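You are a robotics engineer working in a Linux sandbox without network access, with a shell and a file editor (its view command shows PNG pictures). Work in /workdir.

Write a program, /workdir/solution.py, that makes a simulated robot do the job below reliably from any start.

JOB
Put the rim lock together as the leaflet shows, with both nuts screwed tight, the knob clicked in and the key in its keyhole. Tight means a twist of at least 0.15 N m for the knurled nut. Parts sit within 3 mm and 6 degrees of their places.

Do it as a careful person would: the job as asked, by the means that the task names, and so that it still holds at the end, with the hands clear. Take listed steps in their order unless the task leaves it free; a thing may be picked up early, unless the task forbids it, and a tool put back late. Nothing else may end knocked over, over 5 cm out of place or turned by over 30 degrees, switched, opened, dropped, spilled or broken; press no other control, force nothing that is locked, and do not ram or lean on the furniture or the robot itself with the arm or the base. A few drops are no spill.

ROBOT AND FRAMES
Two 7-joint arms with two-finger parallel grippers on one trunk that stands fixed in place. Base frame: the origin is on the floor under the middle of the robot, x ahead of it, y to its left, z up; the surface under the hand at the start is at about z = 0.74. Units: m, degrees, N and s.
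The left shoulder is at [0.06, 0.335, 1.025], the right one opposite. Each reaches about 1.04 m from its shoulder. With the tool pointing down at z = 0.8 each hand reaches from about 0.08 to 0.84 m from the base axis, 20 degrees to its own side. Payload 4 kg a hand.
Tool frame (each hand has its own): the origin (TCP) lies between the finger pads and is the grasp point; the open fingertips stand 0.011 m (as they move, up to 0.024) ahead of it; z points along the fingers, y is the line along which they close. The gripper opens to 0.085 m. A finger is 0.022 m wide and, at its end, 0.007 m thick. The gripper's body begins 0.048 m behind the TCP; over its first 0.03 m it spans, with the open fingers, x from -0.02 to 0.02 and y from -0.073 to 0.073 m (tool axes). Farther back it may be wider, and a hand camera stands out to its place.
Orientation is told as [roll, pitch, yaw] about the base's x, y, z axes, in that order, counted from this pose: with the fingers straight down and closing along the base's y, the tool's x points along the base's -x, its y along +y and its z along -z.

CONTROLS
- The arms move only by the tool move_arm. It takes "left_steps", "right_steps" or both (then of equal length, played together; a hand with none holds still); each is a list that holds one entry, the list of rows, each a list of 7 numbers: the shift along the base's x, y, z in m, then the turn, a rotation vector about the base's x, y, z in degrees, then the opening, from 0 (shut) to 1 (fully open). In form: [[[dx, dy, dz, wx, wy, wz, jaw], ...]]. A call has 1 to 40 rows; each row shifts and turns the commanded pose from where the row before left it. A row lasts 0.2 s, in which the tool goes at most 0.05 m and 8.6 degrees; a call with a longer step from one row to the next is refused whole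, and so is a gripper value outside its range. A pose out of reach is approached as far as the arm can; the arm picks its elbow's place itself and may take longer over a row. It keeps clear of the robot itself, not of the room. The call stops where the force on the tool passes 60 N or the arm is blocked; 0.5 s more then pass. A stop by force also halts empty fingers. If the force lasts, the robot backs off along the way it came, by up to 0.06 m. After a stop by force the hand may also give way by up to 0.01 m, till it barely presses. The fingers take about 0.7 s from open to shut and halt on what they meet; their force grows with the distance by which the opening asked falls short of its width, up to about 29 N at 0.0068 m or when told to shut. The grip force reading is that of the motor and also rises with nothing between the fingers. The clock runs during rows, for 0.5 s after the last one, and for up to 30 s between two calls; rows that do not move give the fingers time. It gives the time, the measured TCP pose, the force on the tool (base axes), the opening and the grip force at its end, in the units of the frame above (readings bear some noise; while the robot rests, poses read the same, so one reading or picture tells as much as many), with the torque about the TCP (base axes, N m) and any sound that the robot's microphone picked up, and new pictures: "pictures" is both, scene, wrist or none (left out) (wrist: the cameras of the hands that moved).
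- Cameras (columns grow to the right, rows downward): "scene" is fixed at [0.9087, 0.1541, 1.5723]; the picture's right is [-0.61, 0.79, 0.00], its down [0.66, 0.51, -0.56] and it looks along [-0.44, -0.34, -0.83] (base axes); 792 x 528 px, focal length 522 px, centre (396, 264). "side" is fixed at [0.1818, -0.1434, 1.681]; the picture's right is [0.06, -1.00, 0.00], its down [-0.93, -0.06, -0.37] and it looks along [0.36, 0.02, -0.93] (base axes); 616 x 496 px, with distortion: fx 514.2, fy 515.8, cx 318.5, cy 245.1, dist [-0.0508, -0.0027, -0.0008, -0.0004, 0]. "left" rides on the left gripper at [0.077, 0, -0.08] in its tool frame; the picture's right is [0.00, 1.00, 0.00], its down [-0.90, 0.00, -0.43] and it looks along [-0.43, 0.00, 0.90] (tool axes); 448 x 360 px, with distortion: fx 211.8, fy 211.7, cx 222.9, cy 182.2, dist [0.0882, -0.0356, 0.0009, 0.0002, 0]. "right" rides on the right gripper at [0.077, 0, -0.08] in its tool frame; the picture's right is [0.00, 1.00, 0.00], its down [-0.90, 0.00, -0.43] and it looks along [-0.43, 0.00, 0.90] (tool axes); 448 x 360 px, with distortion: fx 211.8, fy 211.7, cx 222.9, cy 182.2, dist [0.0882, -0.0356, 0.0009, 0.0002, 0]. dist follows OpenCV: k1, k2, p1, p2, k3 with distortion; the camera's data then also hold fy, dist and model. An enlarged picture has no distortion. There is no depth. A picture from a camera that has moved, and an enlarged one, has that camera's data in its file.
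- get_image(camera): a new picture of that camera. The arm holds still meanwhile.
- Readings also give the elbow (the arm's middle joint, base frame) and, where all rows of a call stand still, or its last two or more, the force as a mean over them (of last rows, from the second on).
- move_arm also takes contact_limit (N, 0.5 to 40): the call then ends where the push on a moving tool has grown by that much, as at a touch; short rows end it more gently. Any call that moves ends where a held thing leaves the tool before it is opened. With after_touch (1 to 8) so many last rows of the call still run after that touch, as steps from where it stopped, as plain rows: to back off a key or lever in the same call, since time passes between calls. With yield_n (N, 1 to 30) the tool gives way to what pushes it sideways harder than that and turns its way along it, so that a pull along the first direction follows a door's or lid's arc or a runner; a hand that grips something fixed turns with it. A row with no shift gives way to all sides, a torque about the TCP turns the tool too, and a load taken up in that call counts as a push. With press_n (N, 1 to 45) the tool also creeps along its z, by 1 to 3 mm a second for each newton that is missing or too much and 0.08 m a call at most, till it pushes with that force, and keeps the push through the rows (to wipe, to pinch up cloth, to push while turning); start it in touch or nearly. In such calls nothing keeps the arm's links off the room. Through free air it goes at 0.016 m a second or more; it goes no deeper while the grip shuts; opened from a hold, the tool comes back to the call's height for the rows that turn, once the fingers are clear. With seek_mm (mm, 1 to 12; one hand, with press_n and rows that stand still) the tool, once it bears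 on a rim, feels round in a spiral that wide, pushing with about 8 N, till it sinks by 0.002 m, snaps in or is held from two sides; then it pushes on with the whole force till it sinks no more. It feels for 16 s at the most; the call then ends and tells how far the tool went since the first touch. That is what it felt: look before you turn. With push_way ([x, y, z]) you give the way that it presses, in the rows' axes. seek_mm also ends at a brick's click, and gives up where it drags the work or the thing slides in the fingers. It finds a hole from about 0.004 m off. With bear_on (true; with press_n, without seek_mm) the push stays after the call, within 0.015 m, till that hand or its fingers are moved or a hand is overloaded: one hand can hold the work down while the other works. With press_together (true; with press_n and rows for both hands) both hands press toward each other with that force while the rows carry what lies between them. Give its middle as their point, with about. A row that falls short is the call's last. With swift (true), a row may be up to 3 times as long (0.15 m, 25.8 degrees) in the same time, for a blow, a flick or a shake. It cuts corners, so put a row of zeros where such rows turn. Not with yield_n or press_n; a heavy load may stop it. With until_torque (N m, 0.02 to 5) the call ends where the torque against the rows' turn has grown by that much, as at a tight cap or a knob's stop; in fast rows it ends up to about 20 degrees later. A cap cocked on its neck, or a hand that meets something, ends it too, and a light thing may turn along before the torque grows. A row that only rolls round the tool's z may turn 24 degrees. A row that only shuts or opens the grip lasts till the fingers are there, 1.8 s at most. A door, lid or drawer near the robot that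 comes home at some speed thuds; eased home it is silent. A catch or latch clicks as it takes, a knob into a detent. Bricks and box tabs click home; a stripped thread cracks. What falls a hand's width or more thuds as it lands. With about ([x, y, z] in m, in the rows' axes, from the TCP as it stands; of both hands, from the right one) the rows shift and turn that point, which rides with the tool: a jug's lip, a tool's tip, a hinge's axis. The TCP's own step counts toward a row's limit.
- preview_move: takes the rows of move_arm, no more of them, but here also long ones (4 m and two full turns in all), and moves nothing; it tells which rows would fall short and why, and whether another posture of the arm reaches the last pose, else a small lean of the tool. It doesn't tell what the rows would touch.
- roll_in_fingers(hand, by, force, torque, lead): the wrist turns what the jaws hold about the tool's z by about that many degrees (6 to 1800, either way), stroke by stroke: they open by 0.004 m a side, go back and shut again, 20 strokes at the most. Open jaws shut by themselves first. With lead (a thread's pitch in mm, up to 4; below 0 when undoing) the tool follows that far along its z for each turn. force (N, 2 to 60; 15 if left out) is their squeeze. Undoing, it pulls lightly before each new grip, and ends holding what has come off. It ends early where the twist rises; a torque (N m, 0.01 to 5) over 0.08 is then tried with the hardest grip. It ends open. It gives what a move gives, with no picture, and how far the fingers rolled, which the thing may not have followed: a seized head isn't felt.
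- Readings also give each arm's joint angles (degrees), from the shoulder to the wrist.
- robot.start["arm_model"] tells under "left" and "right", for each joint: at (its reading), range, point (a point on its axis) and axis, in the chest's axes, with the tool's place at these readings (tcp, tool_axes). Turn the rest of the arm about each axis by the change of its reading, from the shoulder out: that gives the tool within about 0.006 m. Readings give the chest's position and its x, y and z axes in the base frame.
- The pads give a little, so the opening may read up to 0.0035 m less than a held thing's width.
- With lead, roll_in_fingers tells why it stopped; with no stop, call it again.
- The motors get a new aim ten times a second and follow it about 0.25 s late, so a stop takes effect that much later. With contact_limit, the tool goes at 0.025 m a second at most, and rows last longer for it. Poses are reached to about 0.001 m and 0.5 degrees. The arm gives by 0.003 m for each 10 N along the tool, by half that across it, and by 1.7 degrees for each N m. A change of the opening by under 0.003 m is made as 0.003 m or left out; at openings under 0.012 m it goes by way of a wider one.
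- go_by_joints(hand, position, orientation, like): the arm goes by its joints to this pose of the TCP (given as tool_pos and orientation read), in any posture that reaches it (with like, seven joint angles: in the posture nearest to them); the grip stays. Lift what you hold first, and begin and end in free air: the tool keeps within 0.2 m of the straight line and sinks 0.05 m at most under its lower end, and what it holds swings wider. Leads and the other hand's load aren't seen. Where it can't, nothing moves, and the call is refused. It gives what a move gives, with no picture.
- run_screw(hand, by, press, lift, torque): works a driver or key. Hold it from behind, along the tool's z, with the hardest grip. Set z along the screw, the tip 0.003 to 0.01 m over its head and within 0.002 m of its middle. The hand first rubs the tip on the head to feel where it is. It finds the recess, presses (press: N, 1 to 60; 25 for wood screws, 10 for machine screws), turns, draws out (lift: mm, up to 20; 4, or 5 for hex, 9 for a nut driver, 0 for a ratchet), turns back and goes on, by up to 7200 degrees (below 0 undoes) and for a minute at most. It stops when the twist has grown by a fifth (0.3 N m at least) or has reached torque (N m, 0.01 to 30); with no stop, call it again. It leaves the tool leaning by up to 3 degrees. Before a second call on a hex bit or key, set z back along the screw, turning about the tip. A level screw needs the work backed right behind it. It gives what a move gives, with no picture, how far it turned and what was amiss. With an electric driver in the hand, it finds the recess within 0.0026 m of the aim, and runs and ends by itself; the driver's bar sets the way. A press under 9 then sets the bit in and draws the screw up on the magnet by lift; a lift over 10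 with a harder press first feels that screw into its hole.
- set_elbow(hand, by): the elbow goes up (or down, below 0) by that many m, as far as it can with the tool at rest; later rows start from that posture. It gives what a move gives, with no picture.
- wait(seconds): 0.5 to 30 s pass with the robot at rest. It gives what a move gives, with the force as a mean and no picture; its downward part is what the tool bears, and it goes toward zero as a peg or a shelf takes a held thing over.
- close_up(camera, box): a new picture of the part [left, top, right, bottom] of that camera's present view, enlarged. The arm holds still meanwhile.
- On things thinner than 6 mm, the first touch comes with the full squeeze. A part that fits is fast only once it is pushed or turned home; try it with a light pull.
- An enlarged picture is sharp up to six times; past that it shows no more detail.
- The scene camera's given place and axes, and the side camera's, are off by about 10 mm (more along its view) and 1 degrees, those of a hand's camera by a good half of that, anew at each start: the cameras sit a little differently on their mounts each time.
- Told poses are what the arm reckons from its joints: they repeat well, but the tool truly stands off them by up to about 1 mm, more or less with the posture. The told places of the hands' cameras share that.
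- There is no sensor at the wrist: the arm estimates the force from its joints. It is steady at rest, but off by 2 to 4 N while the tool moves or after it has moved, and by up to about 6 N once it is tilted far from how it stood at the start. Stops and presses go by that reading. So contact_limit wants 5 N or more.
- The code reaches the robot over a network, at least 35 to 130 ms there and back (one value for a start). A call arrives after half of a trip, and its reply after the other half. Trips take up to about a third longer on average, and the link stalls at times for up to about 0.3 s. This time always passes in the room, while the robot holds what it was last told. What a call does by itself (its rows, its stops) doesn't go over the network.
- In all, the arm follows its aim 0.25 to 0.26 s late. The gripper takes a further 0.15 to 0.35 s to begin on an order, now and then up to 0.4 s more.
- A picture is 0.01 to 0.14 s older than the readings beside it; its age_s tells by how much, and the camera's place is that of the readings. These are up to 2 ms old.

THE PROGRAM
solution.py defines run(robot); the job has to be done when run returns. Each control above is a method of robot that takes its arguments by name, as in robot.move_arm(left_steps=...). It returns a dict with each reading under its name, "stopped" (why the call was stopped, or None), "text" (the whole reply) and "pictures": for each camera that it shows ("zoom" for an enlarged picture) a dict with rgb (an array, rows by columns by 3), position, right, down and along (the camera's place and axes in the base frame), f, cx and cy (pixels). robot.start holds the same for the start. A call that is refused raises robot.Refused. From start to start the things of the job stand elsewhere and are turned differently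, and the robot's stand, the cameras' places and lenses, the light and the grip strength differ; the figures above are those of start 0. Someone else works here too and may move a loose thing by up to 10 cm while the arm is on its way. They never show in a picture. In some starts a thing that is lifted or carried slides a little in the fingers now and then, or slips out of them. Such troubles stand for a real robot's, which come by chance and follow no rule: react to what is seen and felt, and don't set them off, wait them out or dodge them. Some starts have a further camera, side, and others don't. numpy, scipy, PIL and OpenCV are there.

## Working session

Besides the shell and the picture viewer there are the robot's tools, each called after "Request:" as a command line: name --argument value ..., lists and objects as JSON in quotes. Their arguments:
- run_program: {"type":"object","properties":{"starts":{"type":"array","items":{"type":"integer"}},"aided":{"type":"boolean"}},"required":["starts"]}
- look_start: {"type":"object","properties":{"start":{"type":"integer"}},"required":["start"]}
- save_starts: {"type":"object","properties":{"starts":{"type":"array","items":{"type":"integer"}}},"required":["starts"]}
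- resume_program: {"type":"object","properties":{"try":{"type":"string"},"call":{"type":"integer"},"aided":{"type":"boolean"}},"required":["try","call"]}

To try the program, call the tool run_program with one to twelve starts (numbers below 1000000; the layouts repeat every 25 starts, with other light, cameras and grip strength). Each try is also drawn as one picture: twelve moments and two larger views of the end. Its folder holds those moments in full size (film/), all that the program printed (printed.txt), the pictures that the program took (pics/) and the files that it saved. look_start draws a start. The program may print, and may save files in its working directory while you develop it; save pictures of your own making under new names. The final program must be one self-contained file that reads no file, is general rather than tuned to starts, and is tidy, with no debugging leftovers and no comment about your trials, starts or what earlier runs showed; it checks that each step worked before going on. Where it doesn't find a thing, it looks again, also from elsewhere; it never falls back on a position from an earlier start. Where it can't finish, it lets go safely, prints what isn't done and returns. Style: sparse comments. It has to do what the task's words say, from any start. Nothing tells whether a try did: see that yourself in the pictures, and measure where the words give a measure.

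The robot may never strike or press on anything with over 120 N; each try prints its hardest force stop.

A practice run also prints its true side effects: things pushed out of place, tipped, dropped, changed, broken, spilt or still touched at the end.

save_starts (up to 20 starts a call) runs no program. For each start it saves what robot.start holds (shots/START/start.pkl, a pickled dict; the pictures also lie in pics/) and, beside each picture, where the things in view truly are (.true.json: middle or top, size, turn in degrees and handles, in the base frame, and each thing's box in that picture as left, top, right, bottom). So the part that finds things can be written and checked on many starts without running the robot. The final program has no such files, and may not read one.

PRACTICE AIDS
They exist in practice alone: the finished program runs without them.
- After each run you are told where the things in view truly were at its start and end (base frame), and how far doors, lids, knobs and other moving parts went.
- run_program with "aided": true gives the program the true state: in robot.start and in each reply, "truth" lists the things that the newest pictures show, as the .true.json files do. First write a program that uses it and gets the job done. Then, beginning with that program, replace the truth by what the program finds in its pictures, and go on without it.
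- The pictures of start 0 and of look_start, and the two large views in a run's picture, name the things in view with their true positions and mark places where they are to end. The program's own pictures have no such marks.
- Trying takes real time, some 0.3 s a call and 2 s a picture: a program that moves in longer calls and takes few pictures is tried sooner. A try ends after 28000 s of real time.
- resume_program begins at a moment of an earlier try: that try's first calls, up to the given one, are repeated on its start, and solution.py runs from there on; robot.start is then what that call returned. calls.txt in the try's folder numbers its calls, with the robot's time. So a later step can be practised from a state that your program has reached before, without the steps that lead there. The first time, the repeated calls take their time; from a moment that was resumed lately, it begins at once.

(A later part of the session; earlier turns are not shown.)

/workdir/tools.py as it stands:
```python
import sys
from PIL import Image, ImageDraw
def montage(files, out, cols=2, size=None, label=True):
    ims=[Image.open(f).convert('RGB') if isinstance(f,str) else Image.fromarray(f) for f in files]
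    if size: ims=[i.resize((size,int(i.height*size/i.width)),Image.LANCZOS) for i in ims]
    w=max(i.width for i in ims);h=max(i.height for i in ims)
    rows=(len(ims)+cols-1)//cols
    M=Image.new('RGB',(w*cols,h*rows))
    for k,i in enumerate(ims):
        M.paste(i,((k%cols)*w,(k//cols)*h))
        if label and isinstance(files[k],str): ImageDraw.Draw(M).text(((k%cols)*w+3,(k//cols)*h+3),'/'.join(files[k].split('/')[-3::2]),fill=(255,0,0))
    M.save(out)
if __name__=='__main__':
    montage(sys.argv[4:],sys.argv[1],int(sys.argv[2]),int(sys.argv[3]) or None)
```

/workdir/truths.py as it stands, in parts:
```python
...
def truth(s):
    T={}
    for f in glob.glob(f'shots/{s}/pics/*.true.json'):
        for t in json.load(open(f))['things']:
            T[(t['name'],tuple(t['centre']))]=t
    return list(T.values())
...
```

```bash
cd /workdir; cat src/a_geom.py src/b_mesh.py
```

```text
"""Assembles the rim lock: finds each part by fitting its edges to hand-camera pictures, then places it."""
import itertools

import cv2
import numpy as np
from scipy import ndimage
from scipy.spatial import Delaunay, cKDTree
from scipy.spatial.transform import Rotation

MM = 1e-3
UP = np.array([0., 0., 1.])


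# Rigid motions, as 4 x 4 matrices.

def pose(p=(0, 0, 0), R=np.eye(3)):
    T = np.eye(4)
    T[:3, :3], T[:3, 3] = R, p
    return T


def turn(axis, degrees):
    return Rotation.from_rotvec(unit(np.array(axis, float)) * degrees, degrees=True).as_matrix()


def at(x=0, y=0, z=0, yaw=0):
    return pose(np.array([x, y, z]) * MM, turn(UP, yaw))


def inv(T):
    return pose(-T[:3, :3].T @ T[:3, 3], T[:3, :3].T)


def apply(T, pts):
    return np.asarray(pts) @ T[:3, :3].T + T[:3, 3]


def unit(v):
    return v / (np.linalg.norm(v, axis=-1, keepdims=True) + 1e-12)


def twist(x):
    return pose(x[:3], Rotation.from_rotvec(x[3:]).as_matrix())


def untwist(T):
    return np.r_[T[:3, 3], Rotation.from_matrix(T[:3, :3]).as_rotvec()]


def angle(R):
    return np.degrees(Rotation.from_matrix(R[:3, :3]).magnitude())


def heading(T):
    return np.degrees(np.arctan2(T[1, 0], T[0, 0]))


def lean(T):
    return np.degrees(np.arccos(np.clip(T[2, 2], -1, 1)))


def wrap(a, period=360):
    return (a + period / 2) % period - period / 2


def swing(a, b):
    """The smallest rotation that takes direction a to direction b."""
    axis = np.cross(a, b)
    return turn(axis, np.degrees(np.arctan2(np.linalg.norm(axis), np.dot(a, b))))


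# Shapes, in mm. A solid is a stack of rings; a model is a list of solids.

DARK, STEEL, BRASS, BLUE, WOOD = range(5)


def circle(x, y, r, n=24):
    a = np.arange(n) * 2 * np.pi / n
    return np.c_[x + r * np.cos(a), y + r * np.sin(a)]


def rect(x0, x1, y0, y1):
    return np.array([[x0, y0], [x1, y0], [x1, y1], [x0, y1]], float)


def ring(outline, z):
    return np.c_[outline, np.full(len(outline), z)]


def prism(colour, outline, z0, z1, *holes):
    loops = [np.array(outline, float)] + [np.array(h, float)[::-1] for h in holes]
    return colour, [np.array([ring(o, z0), ring(o, z1)]) for o in loops]


def box(colour, x0, x1, y0, y1, z0, z1, *holes):
    return prism(colour, rect(x0, x1, y0, y1), z0, z1, *holes)


def lathe(colour, x, y, profile, *holes, n=24):
    bores = prism(colour, [], profile[0][1], profile[-1][1], *holes)[1][1:] if holes else []
    return colour, [np.array([ring(circle(x, y, r, n), z) for r, z in profile])] + bores


def wire(colour, path, r, across):
    t = unit(np.gradient(path, axis=0))
    a = unit(np.cross(t, across))
    c = circle(0, 0, r, 12)
    return colour, [path[:, None] + c[:, :1] * a[:, None] + c[:, 1:] * np.cross(t, a)[:, None]]


def moved(solid, T):
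    return solid[0], [apply(T, r * MM) / MM for r in solid[1]]


class Model:
    """Faces for ray casting, and points along every edge that can show in a picture."""

    def __init__(self, solids, spacing=0.8):
        self.solids = []
        edges = []
        for colour, stacks in solids:
            stacks = [s * MM for s in stacks]
            caps = [unit(np.cross(r, np.roll(r, -1, 0)).sum(0)) for r in (stacks[0][0], stacks[0][-1])]
            caps[0] = -caps[0]
            tris, normals, signs, starts = [], [], [], []
            for s in stacks:
                nxt = np.roll(s, -1, 1)
                n = unit(np.cross(nxt[1:] - s[:-1], s[1:] - nxt[:-1]))
                around = np.concatenate([np.broadcast_to(caps[0], n[:1].shape), n,
                                         np.broadcast_to(caps[1], n[:1].shape)])
                for e in ((s, nxt, around[:-1], around[1:]), (s[:-1], s[1:], np.roll(n, 1, 1), n)):
                    edges.append(np.stack(e, 2).reshape(-1, 4, 3))
                quads = np.stack([s[:-1], nxt[:-1], nxt[1:], s[:-1], nxt[1:], s[1:]], 2).reshape(-1, 3, 3)
                starts += range(len(signs), len(signs) + len(quads), 2)
                tris.append(quads)
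                normals += list(n.reshape(-1, 3))
                signs += [1] * len(quads)
            for end, n in zip((0, -1), caps):
                rim = np.concatenate([np.stack([s[end], np.roll(s[end], -1, 0)], 1) for s in stacks])
                hub = np.broadcast_to(stacks[0][end].mean(0), (len(rim), 1, 3))
                area = np.cross(rim[:, 0] - hub[:, 0], rim[:, 1] - hub[:, 0]) @ n
                starts.append(len(signs))
                tris.append(np.concatenate([hub, rim], 1))
                normals.append(n)
                signs += list(np.sign(area) * (1 if end else -1))
            tris = np.concatenate(tris)
            lo, hi = tris.min((0, 1)), tris.max((0, 1))
            self.solids.append((colour, tris, np.array(signs, np.int8), np.array(starts), np.array(normals), lo, hi))
        self.edges = np.concatenate(edges)
        a, b, n1, n2 = self.edges.transpose(1, 0, 2)
        bend = (n1 * n2).sum(1)
        length = np.linalg.norm(b - a, axis=1)
        count = np.where((bend < 0.9999) & (length > 0.2 * MM), np.ceil(length / (spacing * MM)), 0).astype(int)
        k = np.repeat(np.arange(len(a)), count)
        order = np.random.default_rng(0).permutation(len(k))
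        t = ((np.arange(len(k)) - (np.cumsum(count) - count)[k] + 0.5) / count[k])[order]
        k = k[order]
        self.edge, self.frac = k, t
        self.points = a[k] + t[:, None] * (b - a)[k]
        self.tangent, self.n1, self.n2 = unit(b - a)[k], n1[k], n2[k]
        self.sharp = bend[k] < np.cos(np.radians(38))
        self.lo = np.min([s[5] for s in self.solids], 0)
        self.hi = np.max([s[6] for s in self.solids], 0)
        self.centre = (self.lo + self.hi) / 2
        self.radius = np.linalg.norm(self.points - self.centre, axis=1).max()

    def cast(self, eye, rays):
        """Per ray: the first hit, in lengths of that ray, and the colour there."""
        depth, colours = np.full(len(rays), np.inf), np.full(len(rays), -1)
        step = 1 / np.where(np.abs(rays) < 1e-12, 1e-12, rays)
        for colour, tris, signs, starts, normals, lo, hi in self.solids:
            t0, t1 = (lo - eye) * step, (hi - eye) * step
            k = np.flatnonzero(np.minimum(t0, t1).max(1) <= np.maximum(t0, t1).min(1))
            if not len(k):
                continue
            v = tris - eye
            d = rays[k].astype(np.float32)
            sides = [d @ np.cross(v[:, i - 1], v[:, i]).T.astype(np.float32) > 0 for i in range(3)]
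            inside = (sides[0] == sides[1]) & (sides[1] == sides[2])
            hit = np.add.reduceat(inside * signs, starts, axis=1) > 0
            offset = (v[starts, 0] * normals).sum(1)
            i, j = np.nonzero(hit & (offset < 0))
            t = offset[j] / np.minimum((rays[k[i]] * normals[j]).sum(1), -1e-12)
            first = np.full(len(rays), np.inf)
            np.minimum.at(first, k[i], t)
            colours[first < depth] = colour
            depth = np.minimum(depth, first)
        return depth, colours

    def outline(self, eye):
        """The edge points that are creases or silhouettes as seen from eye."""
        to_eye = eye - self.points
        f1, f2 = (to_eye * self.n1).sum(1) > 0, (to_eye * self.n2).sum(1) > 0
        return np.flatnonzero((f1 != f2) | (self.sharp & f1))


def cast(bodies, eye, rays):
    depth, colours = np.full(len(rays), np.inf), np.full(len(rays), -1)
    for model, T in bodies:
        d, c = model.cast(apply(inv(T), eye), rays @ T[:3, :3])
        colours = np.where(d < depth, c, colours)
        depth = np.minimum(depth, d)
    return depth, colours


def in_sight(bodies, eye, points, slack=0.6 * MM):
    rays = points - eye
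    return cast(bodies, eye, rays)[0] > 1 - slack / np.linalg.norm(rays, axis=1)
```

```bash
cd /workdir; cat src/d_fit.py; cat dev.py
```

```text
# Pictures, and fitting models to the edges in them.

def sample(image, u, v):
    return cv2.remap(image, u.astype(np.float32), v.astype(np.float32), cv2.INTER_LINEAR)


def tensor(image):
    gx, gy = (cv2.Scharr(image, cv2.CV_32F, *d, scale=1 / 32) for d in ((1, 0), (0, 1)))
    return np.dstack([(gx * gx).sum(2), (gx * gy).sum(2), (gy * gy).sum(2)])


def across(J, nx, ny):
    """Strength of the edge with this normal, less that of a crossing one."""
    normal = J[..., 0] * nx * nx + 2 * J[..., 1] * nx * ny + J[..., 2] * ny * ny
    other = J[..., 0] + J[..., 2] - normal
    return np.maximum(np.sqrt(np.maximum(normal, 0)) - np.sqrt(np.maximum(other, 0)), 0)


class View:
    """An undistorted picture, with the camera's mount correction and the fingers that hide part of it."""

    def __init__(self, picture, mount=np.eye(4), tool=np.eye(4), hiding=()):
        axes = Rotation.from_matrix(np.array([picture[k] for k in ('right', 'down', 'along')]).T)
        self.told = pose(picture['position'], axes.as_matrix())
        self.T, self.tool, self.hiding = self.told @ mount, tool, list(hiding)
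        self.f, self.c = picture['f'], np.array([picture['cx'], picture['cy']])
        self.rgb = np.asarray(picture['rgb'])
        self.size = np.array(self.rgb.shape[1::-1])
        self.smooth = cv2.GaussianBlur(np.sqrt(self.rgb.astype(np.float32) + 10), (0, 0), 0.8)
        self.J = tensor(self.smooth)
        self.grain = max(0.03, np.percentile(np.sqrt(self.J[..., 0] + self.J[..., 2]), 35))

    @property
    def eye(self):
        return self.T[:3, 3]

    def project(self, points):
        c = apply(inv(self.T), points)
        return self.f * c[..., :2] / np.maximum(c[..., 2:], 1e-3) + self.c, c[..., 2]

    def rays(self, uv):
        return np.c_[(uv - self.c) / self.f, np.ones(len(uv))] @ self.T[:3, :3].T

    def inside(self, uv, margin=2):
        return ((uv > margin) & (uv < self.size - 1 - margin)).all(-1)

    def trace(self, model, T, others, reach, most):
        """Edge strength along the normals of the model's visible edge points."""
        k = model.outline(apply(inv(T), self.eye))
        k = k[self.inside(self.project(apply(T, model.points[k]))[0])][:2 * most]
        points = apply(T, model.points[k])
        seen = in_sight([(model, T), *others, *self.hiding], self.eye, points)
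        k, points = k[seen][:most], points[seen][:most]
        if len(k) < 8:
            return None
        uv, depth = self.project(points)
        n = unit(self.project(points + 1e-4 * model.tangent[k] @ T[:3, :3].T)[0] - uv)[:, ::-1] * [1, -1]
        scale = self.f / np.median(depth)
        half = int(np.clip(reach * scale, 4, 70))
        s = np.arange(-half, half + 1)
        J = sample(self.J, uv[:, :1] + s * n[:, :1], uv[:, 1:] + s * n[:, 1:])
        strength = across(J, n[:, :1], n[:, 1:])
        # How far a point's picture moves along its normal when the point moves.
        push = np.c_[n * self.f, -(n * (uv - self.c)).sum(1)] / depth[:, None] @ self.T[:3, :3].T
        return Trace(k, points, push, strength, half, scale, self.grain)


class Trace:
    def __init__(self, index, points, push, strength, half, scale, grain):
        self.index, self.points, self.push, self.half, self.scale = index, points, push, half, scale
        a, b, c = strength[:, :-2], strength[:, 1:-1], strength[:, 2:]
        peak = (b >= a) & (b > c)
        self.offset = np.arange(1 - half, half) + np.where(peak, (a - c) / np.minimum(2 * (a - 2 * b + c), -1e-9), 0)
        self.weight = peak * b ** 2 / (b ** 2 + (2 * grain) ** 2) * (0.75 + 0.25 * np.minimum(b / (12 * grain), 1))
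        self.tolerance = max(0.8, 0.2 * MM * scale)

    def match(self, shift, width):
        w = self.weight * np.exp(-0.5 * ((self.offset - shift[:, None]) / width) ** 2)
        best = np.arange(len(w)), w.argmax(1)
        return self.offset[best], w[best]

    def support(self, shifts, width):
        """Mean edge evidence for many candidate shifts of the points."""
        r = int(2 * width + 1)
        bell = np.exp(-0.5 * (np.arange(-r, r + 1) / width) ** 2)
        padded = np.pad(self.weight, ((0, 0), (2 * r, 2 * r)))
        n = self.weight.shape[1] + 2 * r
        field = np.max([padded[:, i:i + n] * g for i, g in enumerate(bell)], 0)
        column = np.clip(np.rint(shifts + self.half - 1 + r), 0, n - 1).astype(int)
        return field[np.arange(len(field)), column].mean(1)

    def jacobian(self, frame, centre):
        return np.c_[self.push @ frame, np.cross(self.points - centre, self.push) @ frame]


def search(traces, jacobians, spread, rng):
    """Random search for the small motion that puts most edge points on edges."""
    best, cov = np.zeros(len(spread)), np.diag(spread ** 2)
    for _ in range(4):
        x = best + rng.standard_normal((500, len(spread))) @ np.linalg.cholesky(cov).T
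        x[0] = best
        score = -0.004 * ((x / spread) ** 2).sum(1)
        for t, J in zip(traces, jacobians):
            width = max(t.tolerance, 0.3 * np.sqrt(((J @ cov) * J).sum(1).mean()))
            score += t.support(x @ J.T, width) / len(traces)
        top = x[np.argsort(-score)[:20]]
        best, cov = top[0], 0.7 * np.cov(top.T) + 0.06 * cov
    return best


def solve(traces, jacobians, x, prior, bias, widths):
    for width in widths:
        H, g = np.diag(1 / prior ** 2), -bias / prior ** 2
        for t, J in zip(traces, jacobians):
            offset, w = t.match(J @ x, width * t.tolerance)
            w = w * min(1, 60 / len(w)) / t.tolerance ** 2
            H, g = H + J.T @ (J * w[:, None]), g + J.T @ (w * offset)
        x = np.linalg.solve(H, g)
    return x, H


def fit(model, T, views, spread, others=(), held=False, rounds=3, most=260):
    """Refines a pose; spread is how far off it may be (mm and degrees). A held pose is in tool axes.

    Returns the pose and the share of its edge points that lie on edges.
    """
    spread = np.array(spread, float) * np.repeat([MM, np.pi / 180], 3)
    total, score, rng = np.zeros(6), 0, np.random.default_rng(0)
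    for i in range(rounds):
        reach = 2.5 * (spread[:3].max() + model.radius * spread[3:].max() / 2) / (1 + 2 * i)
        traces, jacobians = [], []
        for view in views:
            frame = view.tool if held else np.eye(4)
            t = view.trace(model, frame @ T, others, reach, most)
            if t:
                traces.append(t)
                jacobians.append(t.jacobian(frame[:3, :3], apply(frame @ T, model.centre)))
        if not traces:
            return T, 0
        x = search(traces, jacobians, spread / (1 + 3 * i), rng) if i < rounds - 1 else np.zeros(6)
        x, _ = solve(traces, jacobians, x, spread, total, (2.5, 1.8, 1.3, 1.3))
        total += x
        centre = pose(apply(T, model.centre))
        T = centre @ twist(x) @ inv(centre) @ T
        score = np.concatenate([t.match(J @ x, 1.3 * t.tolerance)[1] for t, J in zip(traces, jacobians)]).mean()
    return T, score


import numpy as np, cv2, pickle, sys, glob, json
np.set_printoptions(precision=3,suppress=True,linewidth=160)
exec(open('/workdir/src/a_geom.py').read())
from tools import montage
def camT(p):
    return pose(p['position'],Rotation.from_matrix(np.array([p['right'],p['down'],p['along']]).T).as_matrix())
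def ortho_grid(p,delta,frame,box,z,s=6,grid=5,gamma=1.0,axes=(0,1,2)):
    u0,u1,v0,v1=box
    U,V=np.meshgrid(np.arange(u0,u1,1/s),np.arange(v1,v0,-1/s))
    P=np.zeros(U.shape+(3,));P[...,axes[0]]=U;P[...,axes[1]]=V;P[...,axes[2]]=z
    c=apply(inv(camT(p)@delta)@frame,P*MM)
    x=(p['f']*c[...,0]/c[...,2]+p['cx']).astype('f4');y=(p['f']*c[...,1]/c[...,2]+p['cy']).astype('f4')
    im=cv2.remap(p['rgb'],x,y,cv2.INTER_CUBIC)
    im=(255*(im/255.)**gamma).astype('u1');ov=im.copy()
    for u in range(int(np.ceil(u0/grid))*grid,int(u1),grid):
        cv2.line(ov,(int((u-u0)*s),0),(int((u-u0)*s),im.shape[0]),(255,0,0) if u%(2*grid)==0 else (0,160,255))
    for v in range(int(np.ceil(v0/grid))*grid,int(v1),grid):
        cv2.line(ov,(0,int((v1-v)*s)),(im.shape[1],int((v1-v)*s)),(255,0,0) if v%(2*grid)==0 else (0,160,255))
    im=cv2.addWeighted(im,0.7,ov,0.3,0)
    for u in range(int(np.ceil(u0/grid/2))*grid*2,int(u1),grid*2):cv2.putText(im,str(u),(int((u-u0)*s)-8,12),0,0.4,(255,0,0))
    for v in range(int(np.ceil(v0/grid/2))*grid*2,int(v1),grid*2):cv2.putText(im,str(v),(0,int((v1-v)*s)+4),0,0.4,(255,0,0))
    return im
import re
for f in ('b_mesh','d_fit'):exec(open(f'/workdir/src/{f}.py').read())
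def draw(view,bodies,others=(),k=1,col=(255,0,0)):
    im=cv2.resize(view.rgb,None,fx=k,fy=k,interpolation=cv2.INTER_CUBIC).copy()
    for m,T in bodies:
        i=m.outline(apply(inv(T),view.eye));p=apply(T,m.points[i])
        p=p[view.inside(view.project(p)[0])]
        if not len(p):continue
        p=p[in_sight([*bodies,*others],view.eye,p)]
        for u,v in np.rint((view.project(p)[0]+0.5)*k-0.5).astype(int):im[v,u]=col
    return im
class Param:
    def __init__(s,src):
        s.src=src;s.x=np.array([float(v) for v in re.findall(r'~(-?[\d.]+)',src)]);s.x0=s.x.copy()
    def text(s,x=None,fmt='%r'):
        it=iter(s.x if x is None else x)
        return re.sub(r'~(-?[\d.]+)',lambda m:fmt%float(next(it)),s.src)
    def model(s,x=None):
        g=dict(globals());exec(s.text(x,'(%r)'),g);return Model(g['S'])
def bundle(items,mount,iters=6,shape=True,jit=0.3,reach=2,free_mount=True,verbose=True,widths=None):
    """items: dict(P,T,views,prior,others,held). Joint shape, pose, mount and per-view jitter."""
    views=list({id(v):v for it in items for v in it['views']}.values());vi={id(v):i for i,v in enumerate(views)}
    for v in views:
        if not hasattr(v,'jit'):v.jit=np.zeros(3)
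    for it in items:it.setdefault('tot',np.zeros(6))
    for k in range(iters):
        for v in views:v.T=pose(v.jit)@v.told@mount
        prior=[np.r_[[6e-3]*3,[0.012]*3]*(1 if free_mount else 1e-5),np.full(3*len(views),jit*MM)];bias=[untwist(mount)*free_mount,np.concatenate([v.jit for v in views])]
        n=6+3*len(views)
        for it in items:
            it['o']=n;n+=6+len(it['P'].x)
            prior+=[np.array(it['prior'])*np.repeat([MM,np.pi/180],3),np.full(len(it['P'].x),1.5 if shape else 1e-5)];bias+=[it['tot'],(it['P'].x-it['P'].x0)*shape]
        TR=[];JS=[];own=[]
        for it in items:
            P=it['P'];m=it['m']=P.model();dE=[]
            if shape:
              for j in range(len(P.x)):
                x=P.x.copy();x[j]+=0.01;dE.append((P.model(x).edges[:,:2]-m.edges[:,:2])/0.01)
            for v in it['views']:
                F=v.tool if it.get('held') else np.eye(4);T=F@it['T']
                t=v.trace(m,T,it.get('others',()),reach*MM,900)
                if not t:continue
                J=np.zeros((len(t.index),n));J[:,:6]=-t.jacobian(v.T[:3,:3],v.eye);i=6+3*vi[id(v)];J[:,i:i+3]=-t.push*(not it.get('held'))
                o=it['o'];J[:,o:o+6]=t.jacobian(F[:3,:3],apply(T,m.centre))
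                e,f=m.edge[t.index],m.frac[t.index][:,None]
                for j,d in enumerate(dE):J[:,o+6+j]=((d[e,0]*(1-f)+d[e,1]*f)*(t.push@T[:3,:3])).sum(1)
                TR.append(t);JS.append(J);own.append(it)
        w=widths[k] if widths else max(1.2,5*0.65**k)
        x,H=solve(TR,JS,np.zeros(n),np.concatenate(prior),np.concatenate(bias),(w,w,w))
        mount=mount@twist(x[:6])
        for i,v in enumerate(views):v.jit=v.jit+x[6+3*i:9+3*i]
        sd=np.sqrt(np.diag(np.linalg.inv(H)))
        for it in items:
            o=it['o'];c=pose(apply(it['T'],it['m'].centre));it['T']=c@twist(x[o:o+6])@inv(c)@it['T'];it['tot']+=x[o:o+6]
            it['P'].x=it['P'].x+x[o+6:o+6+len(it['P'].x)];it['sd']=sd[o+6:o+6+len(it['P'].x)]
            it['score']=np.mean([t.match(J@x,1.3*t.tolerance)[1].mean() for t,J,w_ in zip(TR,JS,own) if w_ is it])
    for v in views:v.T=pose(v.jit)@v.told@mount
    for it in items:it['m']=it['P'].model()
    if verbose:
        print('mount',untwist(mount)*np.repeat([1e3,57.3],3),'jit',np.std([v.jit for v in views],0)*1e3)
        for it in items:
            print('#',it.get('name'),'score %.2f'%it['score'],it['T'][:3,3]*1e3,'yaw %.2f lean %.2f'%(heading(it['T']),lean(it['T'])),'weak',np.flatnonzero(it['sd']>0.3))
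            if shape:print(it['P'].text(fmt='~%.1f'))
    return mount
```

```bash
cd /workdir; cat base0.py kin0.py kin1.py tools.py truths.py py
```

```text
import numpy as np, pickle, time
from scipy.spatial.transform import Rotation as Rot
R0=np.diag([-1.,1,-1])
class Arm:
    def __init__(s,robot,hand):
        s.robot=robot;s.hand=hand;s.jaw=1.0;s.read(robot.start)
    def read(s,r):
        h=s.hand
        if h+'_tool_pos' in r:
            s.p=np.array(r[h+'_tool_pos']);s.R=Rot.from_euler('xyz',r[h+'_orientation'],degrees=True).as_matrix()@R0
            s.q=r[h+'_joint angles'];s.w=r[h+'_grip_width'];s.f=np.array(r[h+'_ft_force'])
        s.last=r
        return r
    def go(s,p=None,R=None,jaw=None,step=0.04,extra=0,**kw):
        p=s.p if p is None else np.array(p,float);R=s.R if R is None else R
        if jaw is not None:s.jaw=jaw
        d=p-s.p;w=Rot.from_matrix(R@s.R.T).as_rotvec(degrees=True)
        n=int(max(1,np.ceil(np.linalg.norm(d)/step),np.ceil(np.linalg.norm(w)/8)))
        rows=[[*(d/n),*(w/n),s.jaw]]*n+[[0,0,0,0,0,0,s.jaw]]*extra
        for i in range(0,len(rows),40):
            r=s.read(s.robot.move_arm(**{s.hand+'_steps':[rows[i:i+40]]},pictures='none',**kw))
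            if r['stopped']:print('stopped',r['stopped']);break
        return r
def ori(yaw,tilt=0,roll=0):
    return Rot.from_euler('xyz',[roll,tilt,yaw],degrees=True).as_matrix()@R0
CAM=np.array([0.077,0,-0.08]);ALONG=np.array([-0.43,0,0.903])
def view(arm,target,dist,yaw,tilt,roll=0,off=0):
    R=ori(yaw,tilt,roll)
    a=Rot.from_euler('y',off,degrees=True).apply(ALONG)
    p=np.array(target)-R@(CAM+a*dist)
    arm.go(p,R,extra=1)
    return p
def zoom(robot,cam,k,c=(224,180)):
    w,h=224/k,180/k
    return robot.close_up(camera=cam,box=[c[0]-w,c[1]-h,c[0]+w,c[1]+h])
def rodrigues(w):
    t=np.linalg.norm(w)
    if t<1e-12:return np.eye(3)
    k=w/t;K=np.array([[0,-k[2],k[1]],[k[2],0,-k[0]],[-k[1],k[0],0]])
    return np.eye(3)+np.sin(t)*K+(1-np.cos(t))*K@K
class Chain:
    def __init__(s,start,hand):
        m=start['arm_model'][hand];C=np.array(start['chest axes']).T;o=np.array(start['chest position'])
        s.at=np.array(m['at']);s.lim=np.array(m['range']);s.pt=np.array(m['point'])@C.T+o
        s.ax=np.array(m['axis'])@C.T;s.ax/=np.linalg.norm(s.ax,axis=1)[:,None]
        s.tcp=C@m['tcp']+o;s.R=Rot.from_matrix(C@np.array(m['tool_axes']).T).as_matrix()
    def fk(s,q):
        R=np.eye(3);t=np.zeros(3);P=[];A=[]
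        for a,p,d in zip(s.ax,s.pt,np.radians(q-s.at)):
            P.append(R@p+t);A.append(R@a)
            r=rodrigues(a*d);t=R@(p-r@p)+t;R=R@r
        return R@s.tcp+t,R@s.R,np.array(P),np.array(A)
    def ik(s,p,R,q,n=60):
        q=np.array(q,float)
        for i in range(n):
            x,M,P,A=s.fk(q)
            e=np.r_[p-x,0.3*Rot.from_matrix(R@M.T).as_rotvec()]
            J=np.vstack([np.cross(A,x-P).T,0.3*A.T])
            Ji=J.T@np.linalg.inv(J@J.T+1e-4*np.eye(6))
            dq=np.degrees(Ji@e)
            if i<n-15:dq+=(np.eye(7)-Ji@J)@(-0.3*q*[0,0,1,0,1,0,0])
            q=np.clip(q+dq*min(1,25/(np.abs(dq).max()+1e-9)),s.lim[:,0],s.lim[:,1])
        return q,np.linalg.norm(e)
def posture(c,hand,p,R):
    sg=1 if hand=='right' else -1
    w=p-0.31*R[:,2]-c.pt[1]
    az=sg*np.degrees(np.arctan2(w[1],w[0]))
    yaw=sg*np.degrees(np.arctan2(-R[1,0],-R[0,0]))
    q7=(180-az+yaw+180)%360-180
    return c.ik(np.array(p),R,[az,45,0,70,0,65,np.clip(q7,-170,170)])
def jview(arm,target,dist,yaw,tilt,roll=0):
    R=ori(yaw,tilt,roll)
    p=np.array(target)-R@(CAM+ALONG*dist)
    return jgo(arm,p,R)
def jgo(arm,p,R):
    p=np.array(p,float)
    q,e=posture(arm.c,arm.hand,p,R)
    o=Rot.from_matrix(R@R0.T).as_euler('xyz',degrees=True)
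    t=arm.last.get('clock',0)
    try:
        r=arm.read(arm.robot.go_by_joints(hand=arm.hand,position=list(p),orientation=list(o),like=list(q)))
        print('jgo',p.round(4),o.round(1),q.round(0),round(e,4),'->',arm.p,r[arm.hand+'_orientation'],arm.q,round(r['clock']-t,1),r['stopped'])
    except arm.robot.Refused as x:
        print('refused',p.round(3),o.round(1),q.round(0),e,x);return False
    return True
import sys
from PIL import Image, ImageDraw
def montage(files, out, cols=2, size=None, label=True):
    ims=[Image.open(f).convert('RGB') if isinstance(f,str) else Image.fromarray(f) for f in files]
    if size: ims=[i.resize((size,int(i.height*size/i.width)),Image.LANCZOS) for i in ims]
    w=max(i.width for i in ims);h=max(i.height for i in ims)
    rows=(len(ims)+cols-1)//cols
    M=Image.new('RGB',(w*cols,h*rows))
    for k,i in enumerate(ims):
        M.paste(i,((k%cols)*w,(k//cols)*h))
        if label and isinstance(files[k],str): ImageDraw.Draw(M).text(((k%cols)*w+3,(k//cols)*h+3),'/'.join(files[k].split('/')[-3::2]),fill=(255,0,0))
    M.save(out)
if __name__=='__main__':
    montage(sys.argv[4:],sys.argv[1],int(sys.argv[2]),int(sys.argv[3]) or None)
import json,glob,sys,pickle
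names=['latch bolt','latch spring','follower','dead bolt','brass lever','blued lever','lock cover','door key','knurled nut','door knob']
def truth(s):
    T={}
    for f in glob.glob(f'shots/{s}/pics/*.true.json'):
        for t in json.load(open(f))['things']:
            T[(t['name'],tuple(t['centre']))]=t
    return list(T.values())
if __name__=='__main__':
  S=sorted(int(d.split('/')[1]) for d in glob.glob('shots/*'))
  for n in names:
    print(n)
    for s in S:
        for t in truth(s):
            if t['name']==n: print('  ',s,t['centre'],t['yaw'],t['tilt'],t['foot_top_z'],t['size'] if s==0 else '')
  for s in S:
    st=pickle.load(open(f'shots/{s}/start.pkl','rb'))
    print(s,st['left_tool_pos'],st['left_orientation'],st['right_tool_pos'],st['right_orientation'],st['chest position'],st['chest axes'][0],{k:(v['rgb'].shape[:2],round(v['f'])) for k,v in st['pictures'].items()})
#!/bin/bash
cd /workdir; PYTHONPATH=/workdir:$PYTHONPATH exec python3 "$@"
```

View /workdir/start0/pics/000_scene.png

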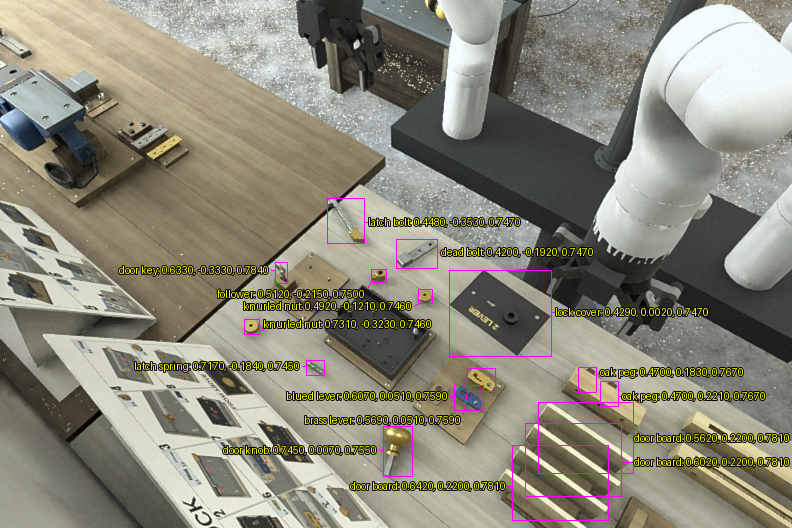

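```bash
cd /workdir; ./py truths.py; ./py - <<'E'
from truths import *
for t in truth(0): print(t)
E
ls pics tmp runs runs/*|head -120
```

```text
latch bolt
   0 [0.448, -0.353, 0.747] 67.0 0 [0.74, 0.754] [0.126, 0.022, 0.014]
   1 [0.534, -0.148, 0.747] 55.0 0 [0.74, 0.754] 
   2 [0.391, -0.195, 0.747] -26.0 0 [0.74, 0.754] 
   3 [0.521, 0.022, 0.747] 84.0 0 [0.74, 0.754] 
   4 [0.415, -0.294, 0.747] 161.0 0 [0.74, 0.754] 
   5 [0.376, -0.252, 0.747] 138.0 0 [0.74, 0.754] 
   6 [0.673, 0.037, 0.747] 91.0 0 [0.74, 0.754] 
   7 [0.526, -0.001, 0.747] 118.0 0 [0.74, 0.754] 
   8 [0.568, -0.367, 0.747] -179.0 0 [0.74, 0.754] 
   9 [0.516, -0.273, 0.747] 47.0 0 [0.74, 0.754] 
   10 [0.753, -0.069, 0.747] 20.0 0 [0.74, 0.754] 
   11 [0.405, -0.315, 0.747] -61.0 0 [0.74, 0.754] 
latch spring
   0 [0.717, -0.184, 0.745] 94.0 0 [0.74, 0.75] [0.033, 0.01, 0.01]
   1 [0.789, 0.268, 0.745] -91.0 0 [0.74, 0.75] 
   2 [0.524, 0.005, 0.753] -169.0 0 [0.748, 0.758] 
   3 [0.729, 0.237, 0.745] 0.0 0 [0.74, 0.75] 
   4 [0.602, 0.167, 0.745] -47.0 0 [0.74, 0.75] 
   5 [0.521, -0.111, 0.753] -129.0 15 [0.747, 0.759] 
   6 [0.67, 0.308, 0.745] 104.0 0 [0.74, 0.75] 
   7 [0.577, 0.12, 0.745] -30.0 0 [0.74, 0.75] 
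   8 [0.583, -0.06, 0.745] 70.0 0 [0.74, 0.75] 
   9 [0.559, 0.173, 0.745] 129.0 0 [0.74, 0.75] 
   10 [0.751, 0.237, 0.745] 19.0 0 [0.74, 0.75] 
   11 [0.607, -0.236, 0.745] 175.0 0 [0.74, 0.75] 
follower
   0 [0.512, -0.215, 0.75] -131.0 0 [0.74, 0.76] [0.017, 0.027, 0.02]
   1 [0.53, 0.164, 0.75] 10.0 0 [0.74, 0.76] 
   2 [0.661, -0.185, 0.75] -144.0 0 [0.74, 0.76] 
   3 [0.742, 0.038, 0.75] 133.0 0 [0.74, 0.76] 
   4 [0.606, 0.046, 0.759] 104.0 4 [0.748, 0.77] 
   5 [0.641, 0.072, 0.748] -88.0 90 [0.735, 0.76] 
   6 [0.414, -0.052, 0.75] 78.0 0 [0.74, 0.76] 
   7 [0.763, 0.03, 0.75] 18.0 0 [0.74, 0.76] 
   8 [0.529, -0.055, 0.75] -13.0 0 [0.74, 0.76] 
   9 [0.627, 0.162, 0.75] -116.0 0 [0.74, 0.76] 
   10 [0.788, 0.032, 0.75] 52.0 0 [0.74, 0.76] 
   11 [0.317, -0.205, 0.75] 140.0 0 [0.74, 0.76] 
dead bolt
   0 [0.42, -0.192, 0.747] -15.0 0 [0.74, 0.754] [0.086, 0.022, 0.014]
   1 [0.468, 0.259, 0.747] 84.0 0 [0.74, 0.754] 
   2 [0.399, -0.301, 0.747] -31.0 0 [0.74, 0.754] 
   3 [0.514, -0.215, 0.747] 170.0 0 [0.74, 0.754] 
   4 [0.672, -0.282, 0.747] 69.0 0 [0.74, 0.754] 
   5 [0.378, -0.105, 0.747] -81.0 0 [0.74, 0.754] 
   6 [0.388, 0.101, 0.747] 137.0 0 [0.74, 0.754] 
   7 [0.515, -0.122, 0.747] 73.0 0 [0.74, 0.754] 
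   8 [0.585, -0.131, 0.747] -151.0 0 [0.74, 0.754] 
   9 [0.48, -0.136, 0.747] -112.0 0 [0.74, 0.754] 
   10 [0.475, -0.089, 0.747] 156.0 0 [0.74, 0.754] 
   11 [0.417, -0.192, 0.747] 154.0 0 [0.74, 0.754] 
brass lever
   0 [0.569, 0.051, 0.759] -90.0 0 [0.757, 0.761] [0.045, 0.019, 0.004]
   1 [0.62, 0.2, 0.759] -90.0 0 [0.757, 0.761] 
   2 [0.519, 0.051, 0.759] -90.0 0 [0.757, 0.761] 
   3 [0.57, 0.2, 0.759] -90.0 0 [0.757, 0.761] 
   4 [0.519, 0.101, 0.759] -90.0 0 [0.757, 0.761] 
   5 [0.519, 0.201, 0.759] -90.0 0 [0.757, 0.761] 
   6 [0.519, 0.251, 0.759] -90.0 0 [0.757, 0.761] 
   7 [0.619, 0.201, 0.759] -90.0 0 [0.757, 0.761] 
   8 [0.669, 0.051, 0.759] -90.0 0 [0.757, 0.761] 
   9 [0.62, 0.1, 0.759] -90.0 0 [0.757, 0.761] 
   10 [0.62, 0.2, 0.759] -90.0 0 [0.757, 0.761] 
   11 [0.519, 0.051, 0.759] -90.0 0 [0.757, 0.761] 
blued lever
   0 [0.607, 0.051, 0.759] -90.0 0 [0.757, 0.761] [0.045, 0.019, 0.004]
   1 [0.658, 0.2, 0.759] -90.0 0 [0.757, 0.761] 
   2 [0.557, 0.051, 0.759] -90.0 0 [0.757, 0.761] 
   3 [0.608, 0.2, 0.759] -90.0 0 [0.757, 0.761] 
   4 [0.557, 0.101, 0.759] -90.0 0 [0.757, 0.761] 
   5 [0.557, 0.201, 0.759] -90.0 0 [0.757, 0.761] 
   6 [0.557, 0.251, 0.759] -90.0 0 [0.757, 0.761] 
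   7 [0.657, 0.201, 0.759] -90.0 0 [0.757, 0.761] 
   8 [0.707, 0.051, 0.759] -90.0 0 [0.757, 0.761] 
   9 [0.658, 0.1, 0.759] -90.0 0 [0.757, 0.761] 
   10 [0.658, 0.2, 0.759] -90.0 0 [0.757, 0.761] 
   11 [0.557, 0.051, 0.759] -90.0 0 [0.757, 0.761] 
lock cover
   0 [0.429, 0.002, 0.747] -94.0 0 [0.74, 0.754] [0.15, 0.104, 0.014]
   1 [0.509, 0.029, 0.747] -115.0 0 [0.74, 0.754] 
   2 [0.401, 0.049, 0.747] 124.0 0 [0.74, 0.754] 
   3 [0.438, 0.205, 0.747] 42.0 0 [0.74, 0.754] 
   4 [0.404, 0.0, 0.747] 170.0 0 [0.74, 0.754] 
   5 [0.404, 0.22, 0.747] -141.0 0 [0.74, 0.754] 
   6 [0.402, 0.26, 0.747] -112.0 0 [0.74, 0.754] 
   7 [0.501, 0.214, 0.747] -3.0 0 [0.74, 0.754] 
   8 [0.545, 0.065, 0.747] -47.0 0 [0.74, 0.754] 
   9 [0.504, 0.066, 0.747] -165.0 0 [0.74, 0.754] 
   10 [0.473, 0.158, 0.747] -92.0 0 [0.74, 0.754] 
   11 [0.388, 0.018, 0.747] -93.0 0 [0.74, 0.754] 
door key
   0 [0.633, -0.333, 0.784] -90.0 4 [0.747, 0.82] [0.025, 0.006, 0.071]
   1 [0.683, -0.184, 0.784] -90.0 4 [0.747, 0.82] 
   2 [0.583, -0.333, 0.784] -90.0 4 [0.747, 0.82] 
   3 [0.633, -0.184, 0.784] -90.0 4 [0.747, 0.82] 
   4 [0.583, -0.283, 0.784] -90.0 4 [0.747, 0.82] 
   5 [0.583, -0.183, 0.784] -90.0 4 [0.747, 0.82] 
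   6 [0.583, -0.133, 0.784] -90.0 4 [0.747, 0.82] 
   7 [0.683, -0.183, 0.784] -90.0 4 [0.747, 0.82] 
   8 [0.733, -0.333, 0.784] -90.0 4 [0.747, 0.82] 
   9 [0.683, -0.284, 0.784] -90.0 4 [0.747, 0.82] 
   10 [0.683, -0.184, 0.784] -90.0 4 [0.747, 0.82] 
   11 [0.583, -0.333, 0.784] -90.0 4 [0.747, 0.82] 
knurled nut
   0 [0.492, -0.121, 0.746] -84.0 0 [0.74, 0.753] [0.025, 0.025, 0.013]
   0 [0.731, -0.323, 0.746] 116.0 0 [0.74, 0.753] [0.025, 0.025, 0.013]
   1 [0.773, 0.062, 0.746] 105.0 0 [0.74, 0.753] 
   1 [0.799, -0.018, 0.746] -24.0 0 [0.74, 0.753] 
   2 [0.497, -0.232, 0.746] 135.0 0 [0.74, 0.753] 
   2 [0.657, -0.337, 0.746] 2.0 0 [0.74, 0.753] 
   3 [0.429, -0.095, 0.746] -41.0 0 [0.74, 0.753] 
   3 [0.66, -0.107, 0.754] 17.0 0 [0.748, 0.761] 
   4 [0.441, -0.143, 0.746] -109.0 0 [0.74, 0.753] 
   4 [0.446, -0.219, 0.746] 69.0 0 [0.74, 0.753] 
   5 [0.456, -0.096, 0.746] -50.0 0 [0.74, 0.753] 
   5 [0.612, 0.143, 0.754] -49.0 0 [0.748, 0.761] 
   6 [0.664, 0.165, 0.746] 41.0 0 [0.74, 0.753] 
   6 [0.386, -0.097, 0.746] -123.0 0 [0.74, 0.753] 
   7 [0.605, -0.077, 0.746] -174.0 0 [0.74, 0.753] 
   7 [0.434, -0.199, 0.746] -9.0 0 [0.74, 0.753] 
   8 [0.598, -0.307, 0.746] 148.0 0 [0.74, 0.753] 
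   8 [0.808, -0.236, 0.746] -28.0 0 [0.74, 0.753] 
   9 [0.724, -0.165, 0.749] -150.0 31 [0.735, 0.763] 
   9 [0.773, -0.228, 0.746] -109.0 0 [0.74, 0.753] 
   10 [0.517, -0.17, 0.746] -116.0 0 [0.74, 0.753] 
   10 [0.438, -0.001, 0.746] -7.0 0 [0.74, 0.753] 
   11 [0.398, -0.114, 0.746] 87.0 0 [0.74, 0.753] 
   11 [0.655, -0.223, 0.746] 73.0 0 [0.74, 0.753] 
door knob
   0 [0.745, 0.007, 0.755] -20.0 72 [0.718, 0.791] [0.044, 0.044, 0.072]
   1 [0.642, -0.089, 0.755] 129.0 72 [0.717, 0.793] 
   2 [0.662, -0.079, 0.755] -131.0 71 [0.722, 0.787] 
   3 [0.738, 0.172, 0.755] 54.0 72 [0.718, 0.791] 
   4 [0.689, -0.073, 0.755] 43.0 72 [0.718, 0.791] 
   5 [0.5, 0.031, 0.787] -100.0 0 [0.751, 0.823] 
   6 [0.674, -0.152, 0.755] 96.0 72 [0.718, 0.791] 
   7 [0.756, -0.067, 0.755] 18.0 72 [0.718, 0.791] 
   8 [0.844, 0.003, 0.755] -29.0 72 [0.718, 0.791] 
   9 [0.575, -0.094, 0.755] 64.0 71 [0.72, 0.789] 
   10 [0.713, 0.103, 0.755] 130.0 72 [0.718, 0.791] 
   11 [0.656, -0.077, 0.755] -82.0 71 [0.722, 0.787] 
0 [0.527, 0.1316, 1.0314] [0.0, 0.0, 0.0] [0.4172, -0.3488, 1.0796] [0.0, -0.1, 0.0] [0.0, -0.0, 1.0247] [1.0, 0.0004, 0.0] {'scene': ((528, 792), 522), 'right': ((360, 448), 212), 'left': ((360, 448), 212), 'side': ((496, 616), 514)}
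1 [0.4677, 0.2775, 1.0695] [0.1, 0.0, 0.3] [0.5258, -0.1357, 1.031] [0.0, 0.0, 0.0] [0.0001, -0.0001, 1.0247] [1.0, 0.0, 0.0] {'scene': ((528, 792), 702), 'right': ((360, 448), 212), 'left': ((360, 448), 212), 'side': ((496, 616), 536)}
2 [0.4552, 0.0652, 1.0768] [-0.1, 0.0, 0.1] [0.4399, -0.3193, 1.0883] [0.1, -0.1, 0.1] [0.0001, -0.0001, 1.0246] [1.0, 0.0004, 0.0] {'scene': ((528, 792), 692), 'right': ((360, 448), 212), 'left': ((360, 448), 212), 'side': ((496, 616), 516)}
3 [0.4572, 0.2941, 1.0274] [-0.1, 0.0, 0.1] [0.5112, -0.1849, 1.0463] [0.0, 0.0, 0.0] [0.0, 0.0, 1.0248] [1.0, 0.0, 0.0] {'scene': ((528, 792), 725), 'right': ((360, 448), 212), 'left': ((360, 448), 212), 'side': ((496, 616), 494)}
4 [0.4422, 0.1254, 1.0502] [0.0, 0.0, 0.0] [0.4892, -0.2364, 1.0594] [0.0, -0.1, 0.0] [0.0001, 0.0001, 1.0248] [1.0, 0.0004, 0.0] {'scene': ((528, 792), 552), 'right': ((360, 448), 212), 'left': ((360, 448), 212), 'side': ((496, 616), 521)}
5 [0.4235, 0.1797, 1.0668] [0.0, 0.0, 0.1] [0.4912, -0.2313, 1.0339] [0.0, 0.0, 0.2] [0.0001, 0.0001, 1.0248] [1.0, 0.0004, 0.0] {'scene': ((528, 792), 534), 'right': ((360, 448), 212), 'left': ((360, 448), 212), 'side': ((496, 616), 487)}
6 [0.5167, 0.3603, 1.0993] [0.1, -0.1, 0.0] [0.4477, -0.1034, 1.0544] [-0.1, 0.1, 0.1] [-0.0, 0.0001, 1.025] [1.0, 0.0004, 0.0] {'scene': ((528, 792), 639), 'right': ((360, 448), 212), 'left': ((360, 448), 212), 'side': ((496, 616), 550)}
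7 [0.4676, 0.277, 1.097] [-0.1, -0.1, 0.1] [0.4296, -0.1638, 1.0958] [0.0, -0.1, 0.0] [-0.0, -0.0002, 1.0249] [1.0, 0.0004, 0.0] {'scene': ((528, 792), 678), 'right': ((360, 448), 212), 'left': ((360, 448), 212), 'side': ((496, 616), 555)}
8 [0.4522, 0.0824, 1.0696] [0.0, 0.0, 0.0] [0.444, -0.3138, 1.0408] [0.0, 0.0, -0.1] [-0.0002, 0.0, 1.0247] [1.0, 0.0004, 0.0] {'scene': ((528, 792), 666), 'right': ((360, 448), 212), 'left': ((360, 448), 212), 'side': ((496, 616), 434)}
9 [0.4335, 0.1544, 1.103] [0.0, 0.0, 0.0] [0.5028, -0.2062, 1.0587] [0.0, -0.1, 0.0] [-0.0002, 0.0, 1.0248] [1.0, 0.0, 0.0] {'scene': ((528, 792), 672), 'right': ((360, 448), 212), 'left': ((360, 448), 212), 'side': ((496, 616), 502)}
10 [0.4928, 0.2287, 0.9939] [-0.1, 0.0, 0.0] [0.5046, -0.2014, 1.0532] [0.1, -0.1, 0.0] [0.0, 0.0001, 1.0248] [1.0, 0.0, 0.0] {'scene': ((528, 792), 695), 'right': ((360, 448), 212), 'left': ((360, 448), 212), 'side': ((496, 616), 470)}
11 [0.5418, 0.043, 1.0723] [0.0, 0.0, 0.1] [0.4402, -0.3197, 1.0658] [0.0, -0.1, 0.1] [-0.0, 0.0, 1.0247] [1.0, 0.0004, 0.0] {'scene': ((528, 792), 708), 'right': ((360, 448), 212), 'left': ((360, 448), 212), 'side': ((496, 616), 653)}
{'name': 'latch bolt', 'centre': [0.448, -0.353, 0.747], 'size': [0.126, 0.022, 0.014], 'yaw': 67.0, 'tilt': 0, 'foot_top_z': [0.74, 0.754]}
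{'name': 'latch spring', 'centre': [0.717, -0.184, 0.745], 'size': [0.033, 0.01, 0.01], 'yaw': 94.0, 'tilt': 0, 'foot_top_z': [0.74, 0.75], 'box': [58, 220, 78, 226]}
{'name': 'follower', 'centre': [0.512, -0.215, 0.75], 'size': [0.017, 0.027, 0.02], 'yaw': -131.0, 'tilt': 0, 'foot_top_z': [0.74, 0.76], 'box': [-6, 110, 17, 127]}
{'name': 'dead bolt', 'centre': [0.42, -0.192, 0.747], 'size': [0.086, 0.022, 0.014], 'yaw': -15.0, 'tilt': 0, 'foot_top_z': [0.74, 0.754], 'box': [-9, 18, 12, 87]}
{'name': 'brass lever', 'centre': [0.569, 0.051, 0.759], 'size': [0.045, 0.019, 0.004], 'yaw': -90.0, 'tilt': 0, 'foot_top_z': [0.757, 0.761], 'box': [162, 150, 189, 162]}
{'name': 'blued lever', 'centre': [0.607, 0.051, 0.759], 'size': [0.045, 0.019, 0.004], 'yaw': -90.0, 'tilt': 0, 'foot_top_z': [0.757, 0.761], 'box': [165, 170, 191, 181]}
{'name': 'lock cover', 'centre': [0.429, 0.002, 0.747], 'size': [0.15, 0.104, 0.014], 'yaw': -94.0, 'tilt': 0, 'foot_top_z': [0.74, 0.754], 'box': [74, 12, 186, 104]}
{'name': 'door key', 'centre': [0.633, -0.333, 0.784], 'size': [0.025, 0.006, 0.071], 'yaw': -90.0, 'tilt': 4, 'foot_top_z': [0.747, 0.82]}
{'name': 'knurled nut', 'centre': [0.492, -0.121, 0.746], 'size': [0.025, 0.025, 0.013], 'yaw': -84.0, 'tilt': 0, 'foot_top_z': [0.74, 0.753], 'box': [52, 98, 73, 116]}
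{'name': 'knurled nut', 'centre': [0.731, -0.323, 0.746], 'size': [0.025, 0.025, 0.013], 'yaw': 116.0, 'tilt': 0, 'foot_top_z': [0.74, 0.753], 'box': [-9, 225, 6, 237]}
{'name': 'door knob', 'centre': [0.745, 0.007, 0.755], 'size': [0.044, 0.044, 0.072], 'yaw': -20.0, 'tilt': 72, 'foot_top_z': [0.718, 0.791], 'box': [146, 219, 174, 245]}
{'name': 'door board', 'centre': [0.562, 0.22, 0.781], 'size': [0.132, 0.008, 0.066], 'yaw': -90.0, 'tilt': 0, 'foot_top_z': [0.748, 0.814], 'box': [235, 147, 327, 165]}
{'name': 'door board', 'centre': [0.602, 0.22, 0.781], 'size': [0.132, 0.008, 0.066], 'yaw': -90.0, 'tilt': 0, 'foot_top_z': [0.748, 0.814], 'box': [235, 169, 321, 189]}
{'name': 'oak peg', 'centre': [0.47, 0.183, 0.767], 'size': [0.012, 0.012, 0.044], 'yaw': -90.0, 'tilt': 90, 'foot_top_z': [0.76, 0.774], 'box': [252, 77, 263, 88]}
{'name': 'oak peg', 'centre': [0.47, 0.221, 0.767], 'size': [0.012, 0.012, 0.044], 'yaw': -90.0, 'tilt': 90, 'foot_top_z': [0.76, 0.774], 'box': [277, 77, 290, 88]}
{'name': 'door board', 'centre': [0.642, 0.22, 0.781], 'size': [0.132, 0.008, 0.066], 'yaw': -90.0, 'tilt': 0, 'foot_top_z': [0.748, 0.814], 'box': [234, 188, 316, 210]}
pics:

runs:
002_start0
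003_start0
004_start0
005_start0
006_start0
007_start0

runs/002_start0:
calls.txt
film
film.png
pics
printed.txt
solution.py

runs/003_start0:
calls.txt
film
film.png
pics
printed.txt
solution.py

runs/004_start0:
calls.txt
film
film.png
pics
printed.txt
solution.py

runs/005_start0:
calls.txt
data.pkl
film
film.png
pics
printed.txt
solution.py

runs/006_start0:
calls.txt
data.pkl
film
film.png
pics
printed.txt
solution.py

runs/007_start0:
calls.txt
film
film.png
pics
printed.txt
solution.py

tmp:
m.png
m2.png
m3.png
t.py
t2.py
```

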